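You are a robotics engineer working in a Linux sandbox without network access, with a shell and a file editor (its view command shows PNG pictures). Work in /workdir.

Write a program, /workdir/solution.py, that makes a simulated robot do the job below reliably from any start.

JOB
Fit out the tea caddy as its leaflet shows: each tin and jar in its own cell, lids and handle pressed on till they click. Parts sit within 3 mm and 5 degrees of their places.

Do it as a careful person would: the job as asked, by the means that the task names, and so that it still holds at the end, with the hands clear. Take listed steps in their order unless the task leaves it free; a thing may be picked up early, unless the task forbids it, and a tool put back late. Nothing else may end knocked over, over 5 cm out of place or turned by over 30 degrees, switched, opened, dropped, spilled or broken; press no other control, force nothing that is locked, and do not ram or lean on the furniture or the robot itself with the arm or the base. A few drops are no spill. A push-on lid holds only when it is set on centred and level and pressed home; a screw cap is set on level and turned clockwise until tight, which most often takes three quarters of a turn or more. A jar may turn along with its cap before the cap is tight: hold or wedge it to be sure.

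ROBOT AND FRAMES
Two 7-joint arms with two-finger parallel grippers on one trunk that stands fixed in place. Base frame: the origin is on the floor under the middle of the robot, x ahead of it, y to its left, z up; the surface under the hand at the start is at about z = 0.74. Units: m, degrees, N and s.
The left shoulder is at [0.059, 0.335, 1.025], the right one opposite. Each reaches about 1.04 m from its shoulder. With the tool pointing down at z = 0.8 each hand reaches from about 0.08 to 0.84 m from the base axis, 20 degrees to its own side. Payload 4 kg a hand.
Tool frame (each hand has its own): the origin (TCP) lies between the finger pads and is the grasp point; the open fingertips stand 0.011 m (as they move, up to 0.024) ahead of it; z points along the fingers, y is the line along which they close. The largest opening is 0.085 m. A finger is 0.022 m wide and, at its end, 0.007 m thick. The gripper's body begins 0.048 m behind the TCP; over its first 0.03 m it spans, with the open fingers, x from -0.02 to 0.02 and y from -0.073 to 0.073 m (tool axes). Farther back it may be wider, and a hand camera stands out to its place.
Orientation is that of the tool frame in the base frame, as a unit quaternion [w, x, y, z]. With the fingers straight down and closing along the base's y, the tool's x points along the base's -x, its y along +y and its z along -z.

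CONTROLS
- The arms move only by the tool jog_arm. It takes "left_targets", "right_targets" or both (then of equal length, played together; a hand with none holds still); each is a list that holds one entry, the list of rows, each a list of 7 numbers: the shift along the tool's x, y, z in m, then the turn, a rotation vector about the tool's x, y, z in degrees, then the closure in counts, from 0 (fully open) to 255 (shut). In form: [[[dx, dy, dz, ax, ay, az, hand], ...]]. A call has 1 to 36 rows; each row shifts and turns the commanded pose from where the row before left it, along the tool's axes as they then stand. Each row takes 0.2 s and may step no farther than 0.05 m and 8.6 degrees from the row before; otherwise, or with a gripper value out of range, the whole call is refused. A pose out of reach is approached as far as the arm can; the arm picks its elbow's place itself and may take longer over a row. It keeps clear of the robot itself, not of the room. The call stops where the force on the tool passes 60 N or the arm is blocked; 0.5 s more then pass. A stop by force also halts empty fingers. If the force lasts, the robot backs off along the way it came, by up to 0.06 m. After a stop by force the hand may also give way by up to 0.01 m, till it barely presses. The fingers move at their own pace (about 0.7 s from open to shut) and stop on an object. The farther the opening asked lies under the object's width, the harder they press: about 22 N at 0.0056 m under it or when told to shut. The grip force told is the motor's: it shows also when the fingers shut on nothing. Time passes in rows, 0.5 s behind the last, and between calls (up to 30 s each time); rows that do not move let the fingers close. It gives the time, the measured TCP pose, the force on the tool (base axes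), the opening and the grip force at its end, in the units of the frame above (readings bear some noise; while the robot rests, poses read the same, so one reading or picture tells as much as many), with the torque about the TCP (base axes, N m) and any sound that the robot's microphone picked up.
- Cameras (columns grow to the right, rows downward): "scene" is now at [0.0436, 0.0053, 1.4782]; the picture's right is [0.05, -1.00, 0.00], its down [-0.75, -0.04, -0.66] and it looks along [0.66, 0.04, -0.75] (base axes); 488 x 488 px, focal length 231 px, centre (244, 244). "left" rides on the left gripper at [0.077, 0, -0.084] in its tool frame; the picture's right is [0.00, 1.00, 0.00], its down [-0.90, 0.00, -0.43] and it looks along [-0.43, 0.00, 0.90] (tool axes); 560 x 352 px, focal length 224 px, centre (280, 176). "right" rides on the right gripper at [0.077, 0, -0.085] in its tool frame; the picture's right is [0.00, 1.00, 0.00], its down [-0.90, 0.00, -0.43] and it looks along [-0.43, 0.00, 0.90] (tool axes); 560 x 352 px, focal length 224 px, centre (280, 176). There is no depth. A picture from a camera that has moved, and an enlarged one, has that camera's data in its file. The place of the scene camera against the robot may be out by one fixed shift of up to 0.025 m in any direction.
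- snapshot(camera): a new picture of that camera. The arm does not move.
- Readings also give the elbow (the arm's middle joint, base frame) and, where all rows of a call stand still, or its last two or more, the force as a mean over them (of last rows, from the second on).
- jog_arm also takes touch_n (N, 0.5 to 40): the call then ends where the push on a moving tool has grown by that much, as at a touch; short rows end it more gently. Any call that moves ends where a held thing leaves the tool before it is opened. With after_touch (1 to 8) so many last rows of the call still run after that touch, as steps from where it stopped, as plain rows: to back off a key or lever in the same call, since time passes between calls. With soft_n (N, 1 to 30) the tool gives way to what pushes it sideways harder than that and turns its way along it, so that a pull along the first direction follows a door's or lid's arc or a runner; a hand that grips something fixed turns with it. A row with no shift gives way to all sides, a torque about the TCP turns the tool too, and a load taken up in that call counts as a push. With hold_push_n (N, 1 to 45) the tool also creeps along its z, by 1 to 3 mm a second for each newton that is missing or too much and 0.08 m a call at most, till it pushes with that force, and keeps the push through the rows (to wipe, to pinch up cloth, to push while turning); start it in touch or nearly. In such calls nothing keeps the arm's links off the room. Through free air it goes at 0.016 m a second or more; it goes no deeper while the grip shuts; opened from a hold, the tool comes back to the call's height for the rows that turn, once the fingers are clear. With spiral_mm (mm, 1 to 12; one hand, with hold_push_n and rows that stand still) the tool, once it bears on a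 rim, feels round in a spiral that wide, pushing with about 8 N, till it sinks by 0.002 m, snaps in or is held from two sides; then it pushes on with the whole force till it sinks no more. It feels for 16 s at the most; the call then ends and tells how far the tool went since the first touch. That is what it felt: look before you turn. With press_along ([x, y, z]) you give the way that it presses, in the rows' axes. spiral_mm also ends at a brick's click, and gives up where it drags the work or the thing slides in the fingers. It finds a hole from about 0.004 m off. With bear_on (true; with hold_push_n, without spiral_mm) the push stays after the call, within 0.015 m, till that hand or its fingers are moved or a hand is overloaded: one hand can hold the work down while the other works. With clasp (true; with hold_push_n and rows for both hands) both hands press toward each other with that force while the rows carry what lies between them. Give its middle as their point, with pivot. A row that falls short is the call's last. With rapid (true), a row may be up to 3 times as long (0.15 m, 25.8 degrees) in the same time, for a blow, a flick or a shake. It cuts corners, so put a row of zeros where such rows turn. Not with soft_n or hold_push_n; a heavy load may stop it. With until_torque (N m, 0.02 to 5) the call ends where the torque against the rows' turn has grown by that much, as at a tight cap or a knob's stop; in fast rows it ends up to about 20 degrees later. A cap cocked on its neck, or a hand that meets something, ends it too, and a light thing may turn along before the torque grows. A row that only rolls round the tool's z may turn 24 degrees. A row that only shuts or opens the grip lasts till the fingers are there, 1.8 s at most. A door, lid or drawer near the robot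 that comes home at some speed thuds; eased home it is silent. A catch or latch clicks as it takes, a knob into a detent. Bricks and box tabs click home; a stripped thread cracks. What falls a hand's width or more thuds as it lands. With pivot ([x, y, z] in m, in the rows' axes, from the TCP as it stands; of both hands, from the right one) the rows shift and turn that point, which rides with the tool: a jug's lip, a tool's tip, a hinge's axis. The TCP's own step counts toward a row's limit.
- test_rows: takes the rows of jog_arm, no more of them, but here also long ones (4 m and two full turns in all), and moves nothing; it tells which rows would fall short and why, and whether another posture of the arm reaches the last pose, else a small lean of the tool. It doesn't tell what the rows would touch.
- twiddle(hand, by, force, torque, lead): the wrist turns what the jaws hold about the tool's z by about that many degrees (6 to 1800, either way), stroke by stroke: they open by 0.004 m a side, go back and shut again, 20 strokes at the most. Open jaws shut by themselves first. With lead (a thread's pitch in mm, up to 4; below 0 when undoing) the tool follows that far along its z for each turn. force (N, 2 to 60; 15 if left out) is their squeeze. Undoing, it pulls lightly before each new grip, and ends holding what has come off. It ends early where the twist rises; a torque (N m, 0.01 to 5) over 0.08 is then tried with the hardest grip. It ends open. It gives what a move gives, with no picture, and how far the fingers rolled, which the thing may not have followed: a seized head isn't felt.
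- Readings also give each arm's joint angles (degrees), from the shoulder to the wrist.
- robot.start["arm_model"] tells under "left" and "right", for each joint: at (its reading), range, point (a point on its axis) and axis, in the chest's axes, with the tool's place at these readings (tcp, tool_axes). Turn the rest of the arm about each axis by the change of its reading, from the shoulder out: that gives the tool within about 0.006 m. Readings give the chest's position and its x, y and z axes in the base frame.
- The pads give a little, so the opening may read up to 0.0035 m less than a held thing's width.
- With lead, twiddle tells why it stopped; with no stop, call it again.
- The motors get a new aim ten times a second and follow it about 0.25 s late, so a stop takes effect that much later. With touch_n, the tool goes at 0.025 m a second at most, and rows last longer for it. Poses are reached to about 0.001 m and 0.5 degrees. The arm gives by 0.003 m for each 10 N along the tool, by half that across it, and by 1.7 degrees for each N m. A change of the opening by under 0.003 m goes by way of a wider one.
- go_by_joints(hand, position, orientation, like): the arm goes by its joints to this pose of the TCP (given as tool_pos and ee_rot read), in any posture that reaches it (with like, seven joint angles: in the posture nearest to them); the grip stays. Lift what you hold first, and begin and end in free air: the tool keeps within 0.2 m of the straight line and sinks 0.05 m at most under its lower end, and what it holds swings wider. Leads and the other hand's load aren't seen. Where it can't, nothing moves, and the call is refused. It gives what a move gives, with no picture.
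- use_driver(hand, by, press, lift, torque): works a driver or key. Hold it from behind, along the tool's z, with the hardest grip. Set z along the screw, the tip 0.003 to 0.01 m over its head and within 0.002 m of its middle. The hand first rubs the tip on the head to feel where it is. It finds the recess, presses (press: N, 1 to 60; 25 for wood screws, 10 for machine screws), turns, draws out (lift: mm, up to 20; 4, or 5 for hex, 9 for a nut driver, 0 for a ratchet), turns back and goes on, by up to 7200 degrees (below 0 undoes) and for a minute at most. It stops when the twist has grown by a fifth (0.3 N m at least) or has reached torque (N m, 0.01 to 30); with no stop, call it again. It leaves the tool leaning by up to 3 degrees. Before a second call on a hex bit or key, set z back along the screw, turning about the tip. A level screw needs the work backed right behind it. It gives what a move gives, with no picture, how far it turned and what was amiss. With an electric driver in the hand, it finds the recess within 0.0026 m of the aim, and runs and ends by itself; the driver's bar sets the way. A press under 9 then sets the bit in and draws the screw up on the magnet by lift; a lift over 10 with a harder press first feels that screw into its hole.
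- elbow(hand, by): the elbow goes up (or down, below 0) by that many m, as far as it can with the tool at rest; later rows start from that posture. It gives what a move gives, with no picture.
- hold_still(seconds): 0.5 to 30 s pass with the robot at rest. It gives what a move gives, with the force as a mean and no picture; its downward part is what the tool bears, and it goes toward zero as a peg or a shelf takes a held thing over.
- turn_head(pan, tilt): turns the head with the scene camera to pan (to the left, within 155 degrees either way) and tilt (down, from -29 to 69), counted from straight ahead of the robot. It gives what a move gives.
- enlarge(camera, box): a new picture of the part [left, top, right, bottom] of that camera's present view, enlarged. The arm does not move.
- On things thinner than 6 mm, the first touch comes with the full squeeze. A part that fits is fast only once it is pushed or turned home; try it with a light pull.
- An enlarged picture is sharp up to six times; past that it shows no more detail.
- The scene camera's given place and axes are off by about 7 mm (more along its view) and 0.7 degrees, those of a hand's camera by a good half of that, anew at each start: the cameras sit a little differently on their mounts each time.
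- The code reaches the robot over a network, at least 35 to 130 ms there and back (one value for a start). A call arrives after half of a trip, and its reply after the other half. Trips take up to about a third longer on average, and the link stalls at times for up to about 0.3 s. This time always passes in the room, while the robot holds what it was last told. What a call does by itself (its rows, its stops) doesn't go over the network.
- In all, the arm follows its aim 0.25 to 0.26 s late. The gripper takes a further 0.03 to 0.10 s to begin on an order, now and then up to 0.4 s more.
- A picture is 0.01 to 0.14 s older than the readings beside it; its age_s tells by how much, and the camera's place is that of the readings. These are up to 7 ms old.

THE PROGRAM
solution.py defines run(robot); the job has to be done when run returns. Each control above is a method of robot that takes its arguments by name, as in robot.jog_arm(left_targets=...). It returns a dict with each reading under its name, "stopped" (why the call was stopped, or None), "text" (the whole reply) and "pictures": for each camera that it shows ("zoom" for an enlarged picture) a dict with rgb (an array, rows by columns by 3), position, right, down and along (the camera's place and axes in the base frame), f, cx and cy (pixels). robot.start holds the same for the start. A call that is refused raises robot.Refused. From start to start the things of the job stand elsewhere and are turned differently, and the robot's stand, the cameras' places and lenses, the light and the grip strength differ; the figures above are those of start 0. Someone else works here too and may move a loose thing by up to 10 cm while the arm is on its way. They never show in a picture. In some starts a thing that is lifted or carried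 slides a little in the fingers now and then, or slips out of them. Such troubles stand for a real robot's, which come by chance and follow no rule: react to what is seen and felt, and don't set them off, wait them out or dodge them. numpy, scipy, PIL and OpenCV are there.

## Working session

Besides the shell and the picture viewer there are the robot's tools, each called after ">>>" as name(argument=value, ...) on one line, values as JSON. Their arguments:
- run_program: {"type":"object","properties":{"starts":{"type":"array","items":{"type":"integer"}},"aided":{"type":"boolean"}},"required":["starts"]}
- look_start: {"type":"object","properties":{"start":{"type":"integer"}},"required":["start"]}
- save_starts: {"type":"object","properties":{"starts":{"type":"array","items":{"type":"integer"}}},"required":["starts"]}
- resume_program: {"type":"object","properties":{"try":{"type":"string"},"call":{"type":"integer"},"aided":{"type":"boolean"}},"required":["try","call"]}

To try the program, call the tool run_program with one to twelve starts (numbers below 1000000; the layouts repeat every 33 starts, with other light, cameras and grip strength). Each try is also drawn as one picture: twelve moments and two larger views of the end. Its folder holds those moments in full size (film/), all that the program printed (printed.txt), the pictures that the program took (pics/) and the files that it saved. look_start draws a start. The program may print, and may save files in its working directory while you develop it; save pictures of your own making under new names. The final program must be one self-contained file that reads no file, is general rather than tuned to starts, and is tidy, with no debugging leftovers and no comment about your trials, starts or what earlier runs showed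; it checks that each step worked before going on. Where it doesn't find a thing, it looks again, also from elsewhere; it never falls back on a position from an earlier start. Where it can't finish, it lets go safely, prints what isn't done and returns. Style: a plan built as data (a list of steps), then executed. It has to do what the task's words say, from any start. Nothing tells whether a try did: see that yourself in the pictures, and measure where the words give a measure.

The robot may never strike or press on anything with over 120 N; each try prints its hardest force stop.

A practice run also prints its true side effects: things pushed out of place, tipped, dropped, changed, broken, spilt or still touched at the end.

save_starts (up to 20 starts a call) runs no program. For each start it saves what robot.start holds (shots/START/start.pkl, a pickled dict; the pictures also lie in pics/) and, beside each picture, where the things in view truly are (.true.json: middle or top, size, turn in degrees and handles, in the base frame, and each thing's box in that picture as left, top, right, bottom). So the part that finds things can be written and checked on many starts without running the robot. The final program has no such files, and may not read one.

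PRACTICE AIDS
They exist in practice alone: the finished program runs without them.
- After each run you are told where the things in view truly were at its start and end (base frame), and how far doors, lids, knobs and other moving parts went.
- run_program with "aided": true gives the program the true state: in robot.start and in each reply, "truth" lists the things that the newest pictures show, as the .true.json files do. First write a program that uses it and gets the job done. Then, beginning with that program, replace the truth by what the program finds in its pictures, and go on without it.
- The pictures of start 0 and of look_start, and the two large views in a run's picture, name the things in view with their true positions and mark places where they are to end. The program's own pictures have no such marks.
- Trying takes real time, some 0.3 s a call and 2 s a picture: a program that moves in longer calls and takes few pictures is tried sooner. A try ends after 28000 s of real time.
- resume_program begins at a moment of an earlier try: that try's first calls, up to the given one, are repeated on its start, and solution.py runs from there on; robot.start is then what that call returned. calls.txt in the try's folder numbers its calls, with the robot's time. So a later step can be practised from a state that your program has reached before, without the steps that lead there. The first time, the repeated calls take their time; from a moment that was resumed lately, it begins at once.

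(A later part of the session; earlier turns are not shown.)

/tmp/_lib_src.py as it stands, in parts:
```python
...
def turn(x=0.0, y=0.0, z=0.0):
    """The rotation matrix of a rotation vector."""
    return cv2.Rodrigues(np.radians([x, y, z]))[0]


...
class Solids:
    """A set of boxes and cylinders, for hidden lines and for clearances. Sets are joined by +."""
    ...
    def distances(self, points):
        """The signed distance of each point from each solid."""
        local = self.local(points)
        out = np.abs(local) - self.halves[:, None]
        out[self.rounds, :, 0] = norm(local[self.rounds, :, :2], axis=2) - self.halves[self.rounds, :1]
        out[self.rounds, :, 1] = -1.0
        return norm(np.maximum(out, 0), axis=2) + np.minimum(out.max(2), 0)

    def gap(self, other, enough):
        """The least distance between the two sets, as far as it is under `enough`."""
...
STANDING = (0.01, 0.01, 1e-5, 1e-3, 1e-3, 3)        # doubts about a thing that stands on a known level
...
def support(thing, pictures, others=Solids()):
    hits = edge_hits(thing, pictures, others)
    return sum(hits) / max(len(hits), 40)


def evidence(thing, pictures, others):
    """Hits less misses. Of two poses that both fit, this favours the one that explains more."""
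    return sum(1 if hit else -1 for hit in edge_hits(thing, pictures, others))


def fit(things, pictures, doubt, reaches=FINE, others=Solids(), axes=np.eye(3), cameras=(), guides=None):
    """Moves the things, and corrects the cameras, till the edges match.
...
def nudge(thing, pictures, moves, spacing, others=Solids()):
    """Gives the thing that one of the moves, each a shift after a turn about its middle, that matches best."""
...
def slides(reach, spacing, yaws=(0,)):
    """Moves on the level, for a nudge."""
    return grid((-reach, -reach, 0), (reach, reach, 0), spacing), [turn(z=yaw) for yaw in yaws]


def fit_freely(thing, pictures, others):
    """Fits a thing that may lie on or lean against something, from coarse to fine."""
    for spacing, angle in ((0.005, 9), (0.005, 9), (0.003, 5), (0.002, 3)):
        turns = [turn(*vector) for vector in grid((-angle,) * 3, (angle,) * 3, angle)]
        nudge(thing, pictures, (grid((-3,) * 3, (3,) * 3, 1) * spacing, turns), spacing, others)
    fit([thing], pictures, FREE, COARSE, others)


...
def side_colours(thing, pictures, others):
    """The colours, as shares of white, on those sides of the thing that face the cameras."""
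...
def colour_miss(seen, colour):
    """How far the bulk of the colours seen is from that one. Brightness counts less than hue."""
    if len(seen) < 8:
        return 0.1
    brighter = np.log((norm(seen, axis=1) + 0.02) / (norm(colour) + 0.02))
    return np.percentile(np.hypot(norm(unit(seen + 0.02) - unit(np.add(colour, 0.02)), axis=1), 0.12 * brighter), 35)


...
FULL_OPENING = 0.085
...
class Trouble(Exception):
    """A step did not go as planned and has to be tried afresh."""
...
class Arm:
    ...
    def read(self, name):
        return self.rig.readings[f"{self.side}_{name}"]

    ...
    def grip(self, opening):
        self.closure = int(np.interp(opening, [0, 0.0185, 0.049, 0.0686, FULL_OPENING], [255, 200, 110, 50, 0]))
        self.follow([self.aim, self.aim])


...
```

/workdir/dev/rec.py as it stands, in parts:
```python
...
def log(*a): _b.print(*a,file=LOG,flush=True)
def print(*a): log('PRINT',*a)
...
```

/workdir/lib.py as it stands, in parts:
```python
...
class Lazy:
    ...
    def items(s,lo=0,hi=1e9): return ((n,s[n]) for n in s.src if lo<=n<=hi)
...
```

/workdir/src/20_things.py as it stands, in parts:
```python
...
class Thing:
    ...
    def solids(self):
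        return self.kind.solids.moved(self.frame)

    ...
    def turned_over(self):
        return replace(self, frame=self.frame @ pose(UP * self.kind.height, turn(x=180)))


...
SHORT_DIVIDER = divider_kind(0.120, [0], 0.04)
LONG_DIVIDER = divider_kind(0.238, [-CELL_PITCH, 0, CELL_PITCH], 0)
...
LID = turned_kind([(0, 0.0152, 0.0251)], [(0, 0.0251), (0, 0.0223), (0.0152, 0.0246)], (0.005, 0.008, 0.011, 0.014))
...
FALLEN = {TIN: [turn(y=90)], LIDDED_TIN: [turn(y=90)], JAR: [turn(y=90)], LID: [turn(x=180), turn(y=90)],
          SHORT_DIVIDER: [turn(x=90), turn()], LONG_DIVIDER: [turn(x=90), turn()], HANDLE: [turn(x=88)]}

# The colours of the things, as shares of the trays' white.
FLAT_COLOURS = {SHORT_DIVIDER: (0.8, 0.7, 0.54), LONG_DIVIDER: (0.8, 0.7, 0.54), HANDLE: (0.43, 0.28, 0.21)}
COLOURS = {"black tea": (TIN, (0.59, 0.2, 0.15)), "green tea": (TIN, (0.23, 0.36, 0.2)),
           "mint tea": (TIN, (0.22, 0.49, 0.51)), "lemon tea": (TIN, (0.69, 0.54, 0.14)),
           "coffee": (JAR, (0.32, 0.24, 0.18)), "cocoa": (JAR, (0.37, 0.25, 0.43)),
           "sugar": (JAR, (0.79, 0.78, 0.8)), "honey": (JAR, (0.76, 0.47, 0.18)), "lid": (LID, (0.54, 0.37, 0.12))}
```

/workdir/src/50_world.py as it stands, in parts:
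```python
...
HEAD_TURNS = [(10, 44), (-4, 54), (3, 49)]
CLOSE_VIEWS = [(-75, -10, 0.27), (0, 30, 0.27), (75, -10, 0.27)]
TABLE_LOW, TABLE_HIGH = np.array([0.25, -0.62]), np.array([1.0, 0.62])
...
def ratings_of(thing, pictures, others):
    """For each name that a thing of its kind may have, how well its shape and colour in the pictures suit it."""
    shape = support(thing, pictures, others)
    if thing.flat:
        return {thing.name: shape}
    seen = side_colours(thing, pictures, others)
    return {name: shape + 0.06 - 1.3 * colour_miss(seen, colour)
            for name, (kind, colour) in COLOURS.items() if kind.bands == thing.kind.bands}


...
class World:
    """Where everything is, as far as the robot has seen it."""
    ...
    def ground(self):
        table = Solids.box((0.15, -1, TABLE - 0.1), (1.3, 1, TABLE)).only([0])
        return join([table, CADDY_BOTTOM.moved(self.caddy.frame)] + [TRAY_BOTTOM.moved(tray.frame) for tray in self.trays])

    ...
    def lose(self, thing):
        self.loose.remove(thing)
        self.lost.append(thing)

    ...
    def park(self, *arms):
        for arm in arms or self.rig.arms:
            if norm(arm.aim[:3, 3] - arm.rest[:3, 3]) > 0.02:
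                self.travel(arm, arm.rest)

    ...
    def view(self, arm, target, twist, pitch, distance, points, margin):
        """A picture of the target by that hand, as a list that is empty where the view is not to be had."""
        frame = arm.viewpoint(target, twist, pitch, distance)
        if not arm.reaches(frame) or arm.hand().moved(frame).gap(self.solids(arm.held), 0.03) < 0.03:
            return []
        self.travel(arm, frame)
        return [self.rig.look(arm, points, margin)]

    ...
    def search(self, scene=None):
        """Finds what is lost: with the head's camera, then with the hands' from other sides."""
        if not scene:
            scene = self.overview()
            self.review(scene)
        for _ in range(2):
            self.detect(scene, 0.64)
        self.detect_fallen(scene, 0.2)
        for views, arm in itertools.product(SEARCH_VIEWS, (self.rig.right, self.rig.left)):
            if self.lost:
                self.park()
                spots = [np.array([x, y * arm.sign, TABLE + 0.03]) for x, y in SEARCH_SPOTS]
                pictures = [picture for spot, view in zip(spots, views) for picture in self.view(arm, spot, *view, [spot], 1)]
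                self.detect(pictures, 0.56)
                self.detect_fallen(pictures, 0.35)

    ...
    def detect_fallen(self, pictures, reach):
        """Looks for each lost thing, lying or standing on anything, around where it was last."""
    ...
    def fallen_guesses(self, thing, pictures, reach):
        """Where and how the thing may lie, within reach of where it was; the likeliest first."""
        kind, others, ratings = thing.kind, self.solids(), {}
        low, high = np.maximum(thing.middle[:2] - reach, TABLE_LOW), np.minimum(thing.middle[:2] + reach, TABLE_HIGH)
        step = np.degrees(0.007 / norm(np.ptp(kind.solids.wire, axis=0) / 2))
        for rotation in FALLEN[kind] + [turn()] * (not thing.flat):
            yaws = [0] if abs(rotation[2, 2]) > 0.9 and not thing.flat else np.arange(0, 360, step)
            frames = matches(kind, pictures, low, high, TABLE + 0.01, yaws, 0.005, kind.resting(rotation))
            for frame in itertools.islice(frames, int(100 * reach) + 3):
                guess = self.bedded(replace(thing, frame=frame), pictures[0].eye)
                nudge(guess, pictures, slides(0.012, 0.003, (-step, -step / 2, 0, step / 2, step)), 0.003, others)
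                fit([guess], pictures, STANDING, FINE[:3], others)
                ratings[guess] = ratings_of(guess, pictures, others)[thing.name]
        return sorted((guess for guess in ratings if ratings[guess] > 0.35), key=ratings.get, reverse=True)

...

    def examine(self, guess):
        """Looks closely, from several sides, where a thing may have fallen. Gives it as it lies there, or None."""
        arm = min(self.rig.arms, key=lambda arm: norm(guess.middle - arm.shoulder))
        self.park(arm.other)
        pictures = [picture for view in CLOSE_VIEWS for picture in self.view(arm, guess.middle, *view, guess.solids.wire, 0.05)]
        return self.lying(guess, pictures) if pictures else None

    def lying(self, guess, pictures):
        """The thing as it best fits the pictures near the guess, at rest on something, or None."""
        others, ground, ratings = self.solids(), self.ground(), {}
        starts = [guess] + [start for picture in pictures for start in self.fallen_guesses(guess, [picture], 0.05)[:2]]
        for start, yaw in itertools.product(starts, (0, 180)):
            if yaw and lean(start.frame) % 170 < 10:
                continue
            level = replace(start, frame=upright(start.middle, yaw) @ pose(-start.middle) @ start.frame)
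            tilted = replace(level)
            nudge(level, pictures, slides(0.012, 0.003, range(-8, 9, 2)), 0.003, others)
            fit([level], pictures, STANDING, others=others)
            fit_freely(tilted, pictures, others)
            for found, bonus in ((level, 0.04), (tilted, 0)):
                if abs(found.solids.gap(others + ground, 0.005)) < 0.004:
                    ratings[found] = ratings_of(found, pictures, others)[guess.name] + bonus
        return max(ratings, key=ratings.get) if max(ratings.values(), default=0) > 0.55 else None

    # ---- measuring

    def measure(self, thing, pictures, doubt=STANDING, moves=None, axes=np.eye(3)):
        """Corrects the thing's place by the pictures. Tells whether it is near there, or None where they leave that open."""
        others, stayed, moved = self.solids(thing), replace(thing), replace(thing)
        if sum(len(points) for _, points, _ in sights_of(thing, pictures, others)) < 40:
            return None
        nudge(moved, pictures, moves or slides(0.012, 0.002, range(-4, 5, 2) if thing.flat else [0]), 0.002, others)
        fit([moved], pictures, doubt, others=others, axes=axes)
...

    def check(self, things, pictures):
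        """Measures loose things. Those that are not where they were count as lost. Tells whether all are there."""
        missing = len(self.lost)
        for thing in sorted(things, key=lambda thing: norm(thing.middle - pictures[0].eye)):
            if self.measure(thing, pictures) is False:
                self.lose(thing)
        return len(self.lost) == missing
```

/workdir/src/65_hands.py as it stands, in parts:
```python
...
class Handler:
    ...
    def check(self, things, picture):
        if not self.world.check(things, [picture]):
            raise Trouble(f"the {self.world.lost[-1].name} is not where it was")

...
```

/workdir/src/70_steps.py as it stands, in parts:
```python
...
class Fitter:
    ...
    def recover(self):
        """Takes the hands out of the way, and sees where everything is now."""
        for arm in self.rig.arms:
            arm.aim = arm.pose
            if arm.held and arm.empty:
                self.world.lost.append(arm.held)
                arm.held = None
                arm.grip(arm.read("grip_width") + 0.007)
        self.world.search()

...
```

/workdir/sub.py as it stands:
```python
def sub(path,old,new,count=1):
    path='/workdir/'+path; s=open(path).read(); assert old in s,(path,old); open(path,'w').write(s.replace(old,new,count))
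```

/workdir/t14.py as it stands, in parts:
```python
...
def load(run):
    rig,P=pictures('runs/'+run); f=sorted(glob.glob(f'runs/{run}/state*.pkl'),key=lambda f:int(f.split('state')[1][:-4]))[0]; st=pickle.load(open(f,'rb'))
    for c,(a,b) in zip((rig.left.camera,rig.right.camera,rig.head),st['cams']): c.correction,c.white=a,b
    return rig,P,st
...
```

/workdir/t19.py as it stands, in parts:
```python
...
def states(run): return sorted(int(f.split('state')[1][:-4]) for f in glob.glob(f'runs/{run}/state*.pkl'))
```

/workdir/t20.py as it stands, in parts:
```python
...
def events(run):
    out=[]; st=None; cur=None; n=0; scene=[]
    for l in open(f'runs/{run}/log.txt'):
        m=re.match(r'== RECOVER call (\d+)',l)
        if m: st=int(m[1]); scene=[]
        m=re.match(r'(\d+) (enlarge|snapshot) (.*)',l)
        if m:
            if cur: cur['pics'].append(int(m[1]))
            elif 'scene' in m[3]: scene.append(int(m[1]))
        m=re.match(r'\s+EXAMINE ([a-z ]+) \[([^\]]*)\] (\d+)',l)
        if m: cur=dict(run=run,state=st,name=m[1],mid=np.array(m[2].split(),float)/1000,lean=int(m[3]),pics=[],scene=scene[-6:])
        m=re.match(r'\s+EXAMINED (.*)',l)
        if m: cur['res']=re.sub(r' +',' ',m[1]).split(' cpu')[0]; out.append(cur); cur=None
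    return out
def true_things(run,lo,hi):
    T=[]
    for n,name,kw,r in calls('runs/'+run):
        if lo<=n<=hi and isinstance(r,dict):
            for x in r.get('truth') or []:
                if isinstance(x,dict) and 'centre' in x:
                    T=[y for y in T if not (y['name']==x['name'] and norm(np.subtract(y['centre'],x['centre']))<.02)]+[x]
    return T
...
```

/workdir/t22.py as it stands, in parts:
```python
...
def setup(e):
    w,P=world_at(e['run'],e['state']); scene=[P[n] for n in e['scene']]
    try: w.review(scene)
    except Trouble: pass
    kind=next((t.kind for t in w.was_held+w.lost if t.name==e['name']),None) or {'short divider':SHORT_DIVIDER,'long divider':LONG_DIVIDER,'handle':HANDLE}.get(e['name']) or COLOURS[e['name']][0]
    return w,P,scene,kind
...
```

```bash
cd /workdir; python - <<'E'
from sub import sub
s=open('src/50_world.py').read()
a=s.index('    def examine(self, guess):'); b=s.index('    # ---- measuring')
s=s[:a]+'''    def examine(self, guess):
        """Looks closely, from several sides, where a thing may have fallen. Gives it as it lies there, or None."""
        arm = min(self.rig.arms, key=lambda arm: norm(guess.middle - arm.shoulder))
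        self.park(arm.other)
        views = (picture for view in CLOSE_VIEWS for picture in self.view(arm, guess.middle, *view, guess.solids.wire, 0.05))
        pictures = list(itertools.islice(views, 3))
        return self.lying(guess, pictures) if len(pictures) > 1 else None

    def lying(self, guess, pictures):
        """The thing as it best fits the pictures near the guess, at rest on something, or None."""
        others, room, worth = self.solids(), self.solids() + self.ground(), {}
        starts = [guess] + [start for picture in pictures for start in self.fallen_guesses(guess, [picture], 0.05)[:2]]
        for start in starts + [start.turned_over() for start in starts]:
            level, tilted = replace(start), replace(start)
            nudge(level, pictures, slides(0.021, 0.003, range(-8, 9, 2)), 0.003, others)
            fit([level], pictures, STANDING, others=others)
            fit_freely(tilted, pictures, others)
            for found, bonus in ((level, 4), (tilted, 0)):
                cores = room.distances(found.solids.frames[:, :3, 3])
                if -0.003 < found.solids.gap(room, 0.005) < 0.004 and cores.min() > 0.001 and resembles(found, pictures, others):
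                    worth[found] = evidence(found, pictures, others) + bonus
        return max(worth, key=worth.get) if max(worth.values(), default=0) > 60 else None

'''+s[b:]
a=s.index('    def check(self, things, pictures):')
s=s[:a]+'''    def check(self, things, pictures):
        """Measures loose things. Gives those that now count as lost, and lids that are seen to lie the other way up."""
        changed = []
        for thing in sorted(things, key=lambda thing: norm(thing.middle - pictures[0].eye)):
            if self.measure(thing, pictures) is False:
                self.lose(thing)
                changed.append(thing)
            elif thing.kind is LID:
                as_known, other_way = (evidence(lid, pictures, self.solids(thing)) for lid in (thing, thing.turned_over()))
                if other_way > as_known + 14:
                    thing.frame = thing.turned_over().frame
                    changed.append(thing)
        return changed
'''
open('src/50_world.py','w').write(s)
sub('src/50_world.py','''    shape = support(thing, pictures, others)
    if thing.flat:
        return {thing.name: shape}
    seen = side_colours(thing, pictures, others)
    return {name: shape + 0.06 - 1.3 * colour_miss(seen, colour)
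            for name, (kind, colour) in COLOURS.items() if kind.bands == thing.kind.bands}
''','''    shape, seen = support(thing, pictures, others), side_colours(thing, pictures, others)
    if thing.flat:
        return {thing.name: shape - 3 * max(0, colour_miss(seen, FLAT_COLOURS[thing.kind]) - 0.07)}
    return {name: shape + 0.06 - 1.3 * colour_miss(seen, colour)
            for name, (kind, colour) in COLOURS.items() if kind.bands == thing.kind.bands}


def resembles(thing, pictures, others):
    """Whether close pictures show the thing's shape and colour at its place."""
    colour, allowed = (FLAT_COLOURS[thing.kind], 0.08) if thing.flat else (COLOURS[thing.name][1], 0.14)
    return support(thing, pictures, others) > 0.6 and colour_miss(side_colours(thing, pictures, others), colour) < allowed
''')
sub('src/50_world.py','CLOSE_VIEWS = [(-75, -10, 0.27), (0, 30, 0.27), (75, -10, 0.27)]','CLOSE_VIEWS = [(-75, -10, 0.27), (0, 15, 0.27), (75, -10, 0.27), (-40, 20, 0.33), (40, 20, 0.33), (0, 40, 0.36)]')
sub('src/50_world.py','''        self.detect_fallen(scene, 0.2)
''','''        for arm in self.rig.arms:
            if self.lost and not arm.held:
                arm.grip(FULL_OPENING)
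        for reach in (0.15, 0.5):
            self.detect_fallen(scene, reach)
''')
sub('src/50_world.py','''        for rotation in FALLEN[kind] + [turn()] * (not thing.flat):''','''        for rotation in FALLEN[kind] + (LEANING.get(kind, []) if thing.flat else [turn()]):''')
sub('src/20_things.py','''HANDLE: [turn(x=88)]}
''','''HANDLE: [turn(x=88)]}
LEANING = {SHORT_DIVIDER: [turn(x=45)], LONG_DIVIDER: [turn(x=45)]}
''')
sub('src/65_hands.py','''        if not self.world.check(things, [picture]):
            raise Trouble(f"the {self.world.lost[-1].name} is not where it was")''','''        if changed := self.world.check(things, [picture]):
            raise Trouble(f"the {changed[0].name} is not as it was")''')
E
cat > t25.py <<'E'
# lid flip test, and the rank of the true guess among the head's candidates
from t22 import *
if sys.argv[1]=='lid':
  for run in sys.argv[2:]:
    S=states(run); out=[]
    for a,b in zip(S,S[1:]):
        st=pickle.load(open(f'runs/{run}/state{a}.pkl','rb'))
        if not any(x[1]=='lid' for x in st['world']['loose']): continue
        if 'w' not in dir() or cur!=run: rig,P=pictures('runs/'+run); cur=run
        for c,(x,y) in zip((rig.left.camera,rig.right.camera,rig.head),st['cams']): c.correction,c.white=x,y
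        w=World(rig); th=lambda x: Thing(x[1],globals()[x[2]],x[3]) if isinstance(x,tuple) and x[0]=='T' else Solids(**x[1]) if isinstance(x,tuple) else [th(y) for y in x] if isinstance(x,list) else x
        for k,v in st['world'].items(): setattr(w,k,th(v))
        for n,p in list(P.items(a,b))[:2] if a>S[0] else P.items(5,10):
            for t in w.loose:
                if t.kind is LID and w.measure(t,[p]): d=evidence(t.turned_over(),[p],w.solids(t))-evidence(t,[p],w.solids(t)); out.append(d if d<5 else f'{d}@{n}')
    print(run,len(out),sorted(x for x in out if isinstance(x,int))[-8:],[x for x in out if isinstance(x,str)],flush=True)
else:
  for run in sys.argv[2:]:
    L=open(f'runs/{run}/log.txt').read(); done=set()
    for e in events(run):
        if e['state'] in done: continue
        done.add(e['state']); k=L.index(f"== RECOVER call {e['state']}\n")
        if 'slipped' not in L[k-120:k] or e['name'] not in L[k-120:k]: continue
        w,P,scene,kind=setup(e); t=w.was_held[0]; T=[x for x in true_things(run,e['scene'][0],e['scene'][-1]) if e['name'] in x['name'] and x['tilt']>5]
        if not T: print(run[-2:],t.name,'no truth'); continue
        x=min(T,key=lambda x:norm(x['centre']-t.middle)); out=[]
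        for reach in (.15,.5):
            t0=time.time(); G=w.fallen_guesses(t,scene,reach); G=[g for k,g in enumerate(G) if all(norm(g.middle-o.middle)>.05 for o in G[:k])]
            out.append(([round(norm(g.middle-x['centre'])*1000) for g in G[:4]],round(time.time()-t0)))
            if min(out[-1][0][:3],default=99)<45: break
        print(run[-2:],t.name,x['centre'],x['tilt'],'moved',round(norm((x['centre']-t.middle)[:2])*1000),out,flush=True)
E
export OMP_NUM_THREADS=1 OPENBLAS_NUM_THREADS=1; (python t25.py rank 018_start11 018_start12 018_start14 018_start15 018_start17 018_start18 018_start19 018_start21 > /tmp/r1.txt 2>&1 &); python t25.py lid 019_start45 019_start46 019_start47 019_start53 019_start54 019_start55 019_start56 018_start14; sleep 200; cat /tmp/r1.txt
```

```text
019_start45 32 [-26, -25, -22, -22, -21, -21, -14, -11] []
019_start46 38 [-21, -21, -17, -16, -15, -14, -9, -7] []
019_start47 38 [-23, -23, -18, -17, -15, -13, -10, -4] []
019_start53 23 [-22, -19, -19, -18, -17, -17, -11, -7] []
019_start54 37 [-21, -19, -18, -18, -13, -12, -11, -10] ['7@216']
019_start55 33 [-14, -9, -5, -5, -5, -3, -1, 2] ['10@376']
019_start56 32 [-22, -20, -18, -18, -16, -14, -12, 2] []
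018_start14 230 [-12, -9, -9, -8, -7, -2, 0, 2] ['9@527', '18@757', '27@766', '53@793', '25@1017', '43@1026', '31@1051', '11@1268', '17@1294', '19@1303', '14@1332', '19@1354', '16@1369', '17@1373', '14@1420', '23@1437', '19@1456', '10@1513', '23@1538', '42@1604', '17@1628']
11 short divider [0.606, 0.396, 0.763] 90 moved 23 [([84, 125, 140, 168], 8), ([74, 122, 403, 141], 23)]
11 mint tea [0.459, -0.154, 0.78] 90 moved 204 [([285], 3), ([18, 288, 365, 335], 11)]
11 lid no truth
11 lid no truth
11 coffee [0.959, -0.422, 0.764] 90 moved 338 [([361, 456], 4), ([754, 402, 593, 34], 11)]
11 cocoa [0.389, -0.531, 0.765] 90 moved 163 [([2], 2)]
11 honey [0.749, -0.114, 0.773] 72 moved 60 [([43, 79], 4)]
11 handle no truth
12 short divider [0.443, 0.07, 0.752] 90 moved 44 [([0, 182, 126, 167], 4)]
12 short divider [0.444, 0.063, 0.752] 90 moved 45 [([51, 128, 120, 92], 5), ([485, 425, 359, 368], 32)]
12 black tea [0.852, -0.372, 0.765] 90 moved 253 [([], 4), ([5, 660, 609, 606], 12)]
12 mint tea [0.605, 0.025, 0.765] 90 moved 81 [([14, 311], 3)]
12 honey [0.665, -0.17, 0.77] 90 moved 228 [([409, 408, 342, 336], 3), ([1, 424, 396, 408], 13)]
14 short divider [0.598, 0.294, 0.751] 84 moved 31 [([99, 193, 111, 143], 9), ([225, 100, 494, 145], 31)]
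14 long divider [0.649, 0.414, 0.763] 90 moved 24 [([79, 2, 121, 58], 12)]
14 black tea [0.602, -0.095, 0.773] 97 moved 125 [([7, 210], 3)]
```

```bash
cd /workdir; ls; wc -l src/*.py; cat mk.sh; cat /tmp/r1.txt | tail -60
```

```text
cl.sh
dev
dl.sh
exp
ft.py
holds.py
lib.py
log.txt
mk.sh
mont.py
old
pics
res.py
runs
shots
show.py
sl.sh
solution.py
src
st.sh
start0
sub.py
t1.py
t10.py
t11.py
t12.py
t13.py
t14.py
t15.py
t16.py
t17.py
t18.py
t19.py
t2.py
t20.py
t21.py
t22.py
t23.py
t24.py
t25.py
t3.py
t4.py
t5.py
t6.py
t7.py
t8.py
t9.py
tab.py
tr.py
v
    9 src/00_head.py
  169 src/10_geometry.py
  169 src/20_things.py
  313 src/30_vision.py
  232 src/40_robot.py
  436 src/50_world.py
  241 src/60_grasps.py
  128 src/65_hands.py
  206 src/70_steps.py
 1903 total
#!/bin/sh
cd /workdir; cat src/*.py dev/rec.py $@ > solution.py; python -c "import ast;ast.parse(open('solution.py').read())"; python -m pyflakes solution.py 2>/dev/null | head
11 short divider [0.606, 0.396, 0.763] 90 moved 23 [([84, 125, 140, 168], 8), ([74, 122, 403, 141], 23)]
11 mint tea [0.459, -0.154, 0.78] 90 moved 204 [([285], 3), ([18, 288, 365, 335], 11)]
11 lid no truth
11 lid no truth
11 coffee [0.959, -0.422, 0.764] 90 moved 338 [([361, 456], 4), ([754, 402, 593, 34], 11)]
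11 cocoa [0.389, -0.531, 0.765] 90 moved 163 [([2], 2)]
11 honey [0.749, -0.114, 0.773] 72 moved 60 [([43, 79], 4)]
11 handle no truth
12 short divider [0.443, 0.07, 0.752] 90 moved 44 [([0, 182, 126, 167], 4)]
12 short divider [0.444, 0.063, 0.752] 90 moved 45 [([51, 128, 120, 92], 5), ([485, 425, 359, 368], 32)]
12 black tea [0.852, -0.372, 0.765] 90 moved 253 [([], 4), ([5, 660, 609, 606], 12)]
12 mint tea [0.605, 0.025, 0.765] 90 moved 81 [([14, 311], 3)]
12 honey [0.665, -0.17, 0.77] 90 moved 228 [([409, 408, 342, 336], 3), ([1, 424, 396, 408], 13)]
14 short divider [0.598, 0.294, 0.751] 84 moved 31 [([99, 193, 111, 143], 9), ([225, 100, 494, 145], 31)]
14 long divider [0.649, 0.414, 0.763] 90 moved 24 [([79, 2, 121, 58], 12)]
14 black tea [0.602, -0.095, 0.773] 97 moved 125 [([7, 210], 3)]
14 sugar [0.38, -0.099, 0.765] 90 moved 118 [([1, 219, 198], 4)]
14 honey [0.599, -0.168, 0.77] 90 moved 150 [([3, 148, 315], 4)]
14 handle no truth
15 short divider [0.617, 0.311, 0.747] 90 moved 79 [([133, 6, 215, 56], 9)]
```

```bash
cd /workdir; cat src/00_head.py src/10_geometry.py src/20_things.py
```

```text
import itertools
from collections import Counter
from dataclasses import dataclass, replace
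from functools import lru_cache

import cv2
import numpy as np
from numpy.linalg import inv, norm
from scipy.spatial.transform import Rotation

# ---------------------------------------------------------------- geometry
# Poses are 4 x 4 matrices in the base frame, lengths are in m and angles in degrees.

UP = np.array([0.0, 0.0, 1.0])
FINGERS_DOWN = np.diag([1.0, -1.0, -1.0])


def pose(position=(0, 0, 0), rotation=np.eye(3)):
    matrix = np.eye(4)
    matrix[:3, :3], matrix[:3, 3] = rotation, position
    return matrix


def turn(x=0.0, y=0.0, z=0.0):
    """The rotation matrix of a rotation vector."""
    return cv2.Rodrigues(np.radians([x, y, z]))[0]


def turn_vector(rotation):
    return Rotation.from_matrix(rotation[:3, :3]).as_rotvec(degrees=True)


def upright(position, yaw=0.0):
    return pose(position, turn(z=yaw))


def shifted(frame, shift):
    return pose(frame[:3, 3] + shift, frame[:3, :3])


def apply(frame, points):
    return np.asarray(points, float) @ frame[:3, :3].T + frame[:3, 3]


def unit(vectors):
    return vectors / np.maximum(norm(vectors, axis=-1, keepdims=True), 1e-12)


def wrap(angle):
    return (angle + 180.0) % 360.0 - 180.0


def bearing(vector):
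    return np.degrees(np.arctan2(vector[1], vector[0]))


def swing(start, end):
    """The rotation vector of the shortest turn from one direction to another."""
    axis = np.cross(start, end)
    return unit(axis) * np.degrees(np.arctan2(norm(axis), np.dot(start, end)))


def lean(frame):
    """How far the frame's z axis is from the vertical."""
    return norm(swing(UP, frame[:3, 2]))


def tool_axes(heading, pitch=0.0, roll=0.0):
    """Fingers down with the camera's side toward `heading`; a pitch swings the tips to that side."""
    return turn(z=heading) @ FINGERS_DOWN @ turn(x=roll) @ turn(y=pitch)


def heading_and_swing(frame):
    tilt = swing(-UP, frame[:3, 2])
    return bearing(turn(*tilt).T @ frame[:3, 0]), tilt


def axes_along(direction):
    return turn(*swing(UP, unit(direction))) if unit(direction)[2] > -0.999 else FINGERS_DOWN


def spread(start, end, spacing, least=2):
    return np.linspace(start, end, max(least, int(norm(np.subtract(end, start)) / spacing) + 2))


def circle(count):
    angles = np.arange(count) * 2 * np.pi / count
    return np.stack([np.cos(angles), np.sin(angles), np.zeros(count)], 1)


def box_edges(low, high):
    corners = [np.where(pick, high, low) for pick in itertools.product((0, 1), repeat=3)]
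    return [(a, b) for a, b in itertools.combinations(corners, 2) if np.count_nonzero(a != b) == 1]


def rectangle(half_x, half_y, z):
    corners = [np.array([x * half_x, y * half_y, z]) for x, y in ((1, 1), (-1, 1), (-1, -1), (1, -1))]
    return list(zip(corners, corners[1:] + corners[:1]))


class Solids:
    """A set of boxes and cylinders, for hidden lines and for clearances. Sets are joined by +."""

    def __init__(self, frames=(), halves=(), rounds=(), wire=()):
        self.frames = np.reshape(frames, (-1, 4, 4))
        self.halves = np.reshape(halves, (-1, 3))
        self.rounds = np.array(rounds, bool)
        self.wire = np.reshape(wire, (-1, 3))

    @staticmethod
    def box(corner, opposite):
        low, high = np.minimum(corner, opposite), np.maximum(corner, opposite)
        wire = np.vstack([spread(a, b, 0.008) for a, b in box_edges(low, high)])
        return Solids(pose((low + high) / 2), (high - low) / 2, [False], wire)

    @staticmethod
    def rod(start, end, radius):
        start, end = np.array(start, float), np.array(end, float)
        frame, half = pose((start + end) / 2, axes_along(end - start)), norm(end - start) / 2
        ring = circle(max(6, int(radius * 700))) * radius
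        wire = np.vstack([ring + UP * z for z in spread(-half, half, max(0.008, radius))])
        return Solids(frame, (radius, radius, half), [True], apply(frame, wire))

    def __add__(self, other):
        return join([self, other])

    def moved(self, frame):
        return Solids(frame @ self.frames, self.halves, self.rounds, apply(frame, self.wire))

    def only(self, keep):
        return Solids(self.frames[keep], self.halves[keep], self.rounds[keep])

    def bounds(self):
        extent = np.einsum("nij,nj->ni", np.abs(self.frames[:, :3, :3]), self.halves)
        return self.frames[:, :3, 3] - extent, self.frames[:, :3, 3] + extent

    def local(self, points):
        return (np.asarray(points)[None] - self.frames[:, None, :3, 3]) @ self.frames[:, :3, :3]

    def distances(self, points):
        """The signed distance of each point from each solid."""
        local = self.local(points)
        out = np.abs(local) - self.halves[:, None]
        out[self.rounds, :, 0] = norm(local[self.rounds, :, :2], axis=2) - self.halves[self.rounds, :1]
        out[self.rounds, :, 1] = -1.0
        return norm(np.maximum(out, 0), axis=2) + np.minimum(out.max(2), 0)

    def gap(self, other, enough):
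        """The least distance between the two sets, as far as it is under `enough`."""
        (low, high), (other_low, other_high) = self.bounds(), other.bounds()
        near = np.all((low[:, None] < other_high + enough) & (high[:, None] > other_low - enough), 2)
        least = enough
        for solids, wire in ((self.only(near.any(1)), other.wire), (other.only(near.any(0)), self.wire)):
            if len(solids.frames):
                low, high = solids.bounds()
                close = wire[np.all((wire > low.min(0) - enough) & (wire < high.max(0) + enough), 1)]
                least = min(least, solids.distances(close).min(initial=enough))
        return least

    def hide(self, eye, points, grow=0.0):
        """Which of the points are out of the eye's sight."""
        origin = self.local([eye])
        ray = self.local(points) - origin
        ray[np.abs(ray) < 1e-9] = 1e-9
        halves = np.maximum(self.halves + grow, 1e-5)[:, None]
        middle, span = -origin / ray, halves / np.abs(ray)
        enter, leave = middle - span, middle + span
        square = (ray[..., :2] ** 2).sum(2)
        middle = -(ray * origin)[..., :2].sum(2) / square
        inside = middle ** 2 - ((origin[..., :2] ** 2).sum(2) - halves[..., 0] ** 2) / square
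        span = np.sign(inside) * np.sqrt(np.abs(inside))
        enter[self.rounds, :, 0], leave[self.rounds, :, 0] = (middle - span)[self.rounds], (middle + span)[self.rounds]
        enter, leave = enter.max(2), leave.min(2)
        return ((enter < leave) & (enter < 1) & (leave > 0)).any(0)


def join(sets):
    return Solids(*map(np.concatenate, zip(*(vars(solids).values() for solids in sets))))


# ---------------------------------------------------------------- the things

TABLE = 0.740
TRAY_FLOOR, TRAY_HALF = 0.005, (0.123, 0.146)
CADDY_FLOOR, CADDY_RIM = 0.010, 0.0418
CELL_PITCH, SOCKET_X = 0.059, 0.131
HANDLE_BAR, HANDLE_PIN = 0.135, 0.019


class Kind:
    """A shape, in a frame whose origin is the middle of its foot.

    Its edges are straight lines (start, end), level rings (centre, radius) and the outlines of
    barrels (start, end, radius). Its colour shows in the bands (height, radius) or at the spots.
    """

    def __init__(self, solids, lines=(), rings=(), barrels=(), bands=(), spots=()):
        self.solids, self.bands, self.spots = solids, bands, np.reshape(spots, (-1, 3))
        self.barrels = [(np.array(start), np.array(end), radius) for start, end, radius in barrels]
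        self.height = solids.wire[:, 2].max()
        self.fixed = [self.line(a, b) for a, b in lines]
        for centre, radius in rings:
            spokes = circle(max(12, int(radius * 2000)))
            self.fixed.append(np.hstack([centre + spokes * radius, np.cross(UP, spokes)]))

    @staticmethod
    def line(start, end):
        along = np.subtract(end, start)
        ends = spread(start, end, np.clip(norm(along) / 8, 0.003, 0.007))
        return np.hstack([(ends[1:] + ends[:-1]) / 2, np.tile(unit(along), (len(ends) - 1, 1))])

    def resting(self, rotation):
        """The frame in which it lies, turned like that, on the level with its middle over the origin."""
        middle = rotation @ UP * self.height / 2
        return pose((-middle[0], -middle[1], -(self.solids.wire @ rotation[2]).min()), rotation)

    def skin(self, eye):
        """Points at which that eye may see its colour."""
        spokes = np.array([turn(z=bearing(eye) + angle)[:, 0] for angle in range(-50, 51, 10)])
        return np.vstack([self.spots] + [UP * z + spokes * radius for z, radius in self.bands if abs(unit(eye)[2]) < 0.9])

    def edges(self, eye):
        """Points on the edges as they are for that eye, and the edges' directions there."""
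        parts = list(self.fixed)
        for start, end, radius in self.barrels:
            aside = np.cross(unit(end - start), eye - start)
            if norm(aside) > 2 * radius:
                near = radius / norm(aside)
                toward = np.cross(unit(aside), unit(end - start))
                for side in (-1, 1):
                    out = radius * (near * toward + side * np.sqrt(1 - near ** 2) * unit(aside))
                    parts.append(self.line(start + out, end + out))
        return np.hsplit(np.vstack(parts), 2)


@dataclass(eq=False)
class Thing:
    name: str
    kind: Kind
    frame: np.ndarray

    @property
    def middle(self):
        return apply(self.frame, UP * self.kind.height / 2)

    @property
    def solids(self):
        return self.kind.solids.moved(self.frame)

    @property
    def flat(self):
        return not self.kind.bands

    def turned_over(self):
        return replace(self, frame=self.frame @ pose(UP * self.kind.height, turn(x=180)))


def turned_kind(sections, rings, plain):
    """A round thing, from its sections (foot, top, radius), its rings (height, radius) and its plain heights."""
    barrels = [(UP * foot, UP * top, radius) for foot, top, radius in sections]
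    bands = [(z, radius) for z in plain for foot, top, radius in sections if foot < z < top]
    return Kind(join(Solids.rod(*barrel) for barrel in barrels), (), [(UP * z, r) for z, r in rings], barrels, bands)


def walls(outer, inner, rim):
    ends = [Solids.box((side * inner[0], -outer[1], 0), (side * outer[0], outer[1], rim)) for side in (-1, 1)]
    return join(ends + [Solids.box((-outer[0], side * inner[1], 0), (outer[0], side * outer[1], rim)) for side in (-1, 1)])


def caddy_kind():
    outer, inner, slot = (0.124, 0.06525), (0.1155, 0.0565), (0.0031, 0.0042)
    lines = rectangle(*outer, CADDY_RIM) + rectangle(*outer, 0.0025) + rectangle(*inner, CADDY_RIM)
    lines += [(a * [1, 1, 0], a) for a, _ in rectangle(*outer, CADDY_RIM)]
    for x, side, y in itertools.product((-CELL_PITCH, 0, CELL_PITCH), (-1, 1), (-1, 1)):
        lines.append([(x + side * slot[0], y * (inner[1] + depth), CADDY_RIM) for depth in (0, slot[1])])
    sockets = [((x, 0, 0.014), (x, 0, CADDY_RIM), 0.008) for x in (-SOCKET_X, SOCKET_X)]
    rings = [(top, radius) for _, top, _ in sockets for radius in (0.008, 0.0042)]
    return Kind(walls(outer, inner, CADDY_RIM) + join(Solids.rod(*s) for s in sockets), lines, rings)


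def divider_kind(length, notches, open_side):
    low, high = np.array([-length / 2, -0.0024, 0.0002]), np.array([length / 2, 0.0024, 0.0398])
    lines = box_edges(low, high)
    for x, side, y in itertools.product(notches, (-0.003, 0.003), (low[1], high[1])):
        lines.append([(x + side, y, z) for z in (0.02, open_side)])
    spots = list(itertools.product(np.linspace(-0.43, 0.43, 10) * length, (low[1], high[1]), (0.008, 0.02, 0.032)))
    return Kind(Solids.box(low, high), lines, spots=spots)


def handle_kind():
    bend = 0.025
    arc = [(SOCKET_X - bend + bend * np.sin(a), 0, HANDLE_BAR - bend + bend * np.cos(a))
           for a in np.linspace(0, np.pi / 2, 5)]
    way = [(0.05, 0, HANDLE_BAR), *arc, (SOCKET_X, 0, HANDLE_PIN + 0.004), (SOCKET_X, 0, HANDLE_PIN), (SOCKET_X, 0, 0)]
    radii = [0.004] * 6 + [0.0067, 0.0038]
    barrels = [((-0.042, 0, HANDLE_BAR), (0.042, 0, HANDLE_BAR), 0.0102)]
    for side in (-1, 1):
        points = np.multiply(way, (side, 1, 1))
        barrels += [*zip(points, points[1:], radii), ((side * 0.042, 0, HANDLE_BAR), points[0], 0.009)]
    rings = [((x, 0, HANDLE_PIN + 0.002), 0.0067) for x in (-SOCKET_X, SOCKET_X)]
    spots = [circle(8)[:, ::-1] * 0.0102 + (x, 0, HANDLE_BAR) for x in np.linspace(-0.035, 0.035, 8)]
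    return Kind(join(Solids.rod(*barrel) for barrel in barrels), rings=rings, barrels=barrels, spots=spots)


def tray_kind():
    return Kind(walls(TRAY_HALF, np.subtract(TRAY_HALF, 0.007), 0.011), rectangle(*TRAY_HALF, 0.011))


def leaflet_kind():
    """A board that leans back on its stand, with its printed plan; the origin lies under its upper edge."""
    face = pose((-0.0715, 0, 0.133), turn(y=-61.7))
    lines = rectangle(0.1505, 0.21, 0) + [np.add(side, (-0.1052, -0.1, 0)) for side in rectangle(0.0348, 0.0654, 0)]
    board = Solids.box((-0.15, -0.21, 0), (0.15, 0.21, -0.004)).moved(face)
    return Kind(board + Solids.box((-0.14, -0.21, 0), (0.07, 0.21, 0.002)), [apply(face, line) for line in lines])


CADDY, HANDLE, TRAY, LEAFLET = caddy_kind(), handle_kind(), tray_kind(), leaflet_kind()
CADDY_BOTTOM = Solids.box((-0.124, -0.065, 0), (0.124, 0.065, CADDY_FLOOR)).only([0])
TRAY_BOTTOM = Solids.box((*np.negative(TRAY_HALF), 0), (*TRAY_HALF, TRAY_FLOOR)).only([0])
SHORT_DIVIDER = divider_kind(0.120, [0], 0.04)
LONG_DIVIDER = divider_kind(0.238, [-CELL_PITCH, 0, CELL_PITCH], 0)
TIN_BODY, TIN_PLAIN = (0, 0.0713, 0.0243), (0.01, 0.016, 0.022, 0.028, 0.034, 0.047, 0.053, 0.059)
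TIN = turned_kind([TIN_BODY, (0.0713, 0.083, 0.0226)], [(0.0015, 0.0243), (0.0723, 0.0226), (0.083, 0.0207)], TIN_PLAIN)
LIDDED_TIN = turned_kind([TIN_BODY, (0.072, 0.0872, 0.0251)], [(0.0015, 0.0243), (0.072, 0.0251), (0.0872, 0.0246)], TIN_PLAIN)
JAR = turned_kind([(0, 0.054, 0.0243), (0.054, 0.0715, 0.0211)],
                  [(0.0014, 0.0243), (0.0572, 0.0211), (0.0713, 0.0208), (0.0718, 0.0136)],
                  (0.01, 0.015, 0.02, 0.058, 0.062, 0.066))
LID = turned_kind([(0, 0.0152, 0.0251)], [(0, 0.0251), (0, 0.0223), (0.0152, 0.0246)], (0.005, 0.008, 0.011, 0.014))

# The rack holds the handle and, in slots before it, the dividers. It is given in the standing handle's frame.
RACK_TOP = 0.0175
RACK = Kind(Solids.box((-0.128, 0.027, 0), (0.128, 0.055, RACK_TOP)) + Solids.box((-0.082, 0.07, 0), (0.082, 0.2, RACK_TOP))
            + join(Solids.rod((x, 0, 0), (x, 0, 0.02), 0.01) for x in (-SOCKET_X, SOCKET_X)))
RACK_PLACES = [("handle", HANDLE, pose()), ("long divider", LONG_DIVIDER, upright((0, 0.041, 0.001)))] + [
    ("short divider", SHORT_DIVIDER, upright((x, 0.135, 0.001), 90)) for x in (-0.06, 0, 0.06)]

# The ways in which a thing may come to rest after a fall, other than those in which it is put out.
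FALLEN = {TIN: [turn(y=90)], LIDDED_TIN: [turn(y=90)], JAR: [turn(y=90)], LID: [turn(x=180), turn(y=90)],
          SHORT_DIVIDER: [turn(x=90), turn()], LONG_DIVIDER: [turn(x=90), turn()], HANDLE: [turn(x=88)]}
LEANING = {SHORT_DIVIDER: [turn(x=45)], LONG_DIVIDER: [turn(x=45)]}

# The colours of the things, as shares of the trays' white.
FLAT_COLOURS = {SHORT_DIVIDER: (0.8, 0.7, 0.54), LONG_DIVIDER: (0.8, 0.7, 0.54), HANDLE: (0.43, 0.28, 0.21)}
COLOURS = {"black tea": (TIN, (0.59, 0.2, 0.15)), "green tea": (TIN, (0.23, 0.36, 0.2)),
           "mint tea": (TIN, (0.22, 0.49, 0.51)), "lemon tea": (TIN, (0.69, 0.54, 0.14)),
           "coffee": (JAR, (0.32, 0.24, 0.18)), "cocoa": (JAR, (0.37, 0.25, 0.43)),
           "sugar": (JAR, (0.79, 0.78, 0.8)), "honey": (JAR, (0.76, 0.47, 0.18)), "lid": (LID, (0.54, 0.37, 0.12))}
```

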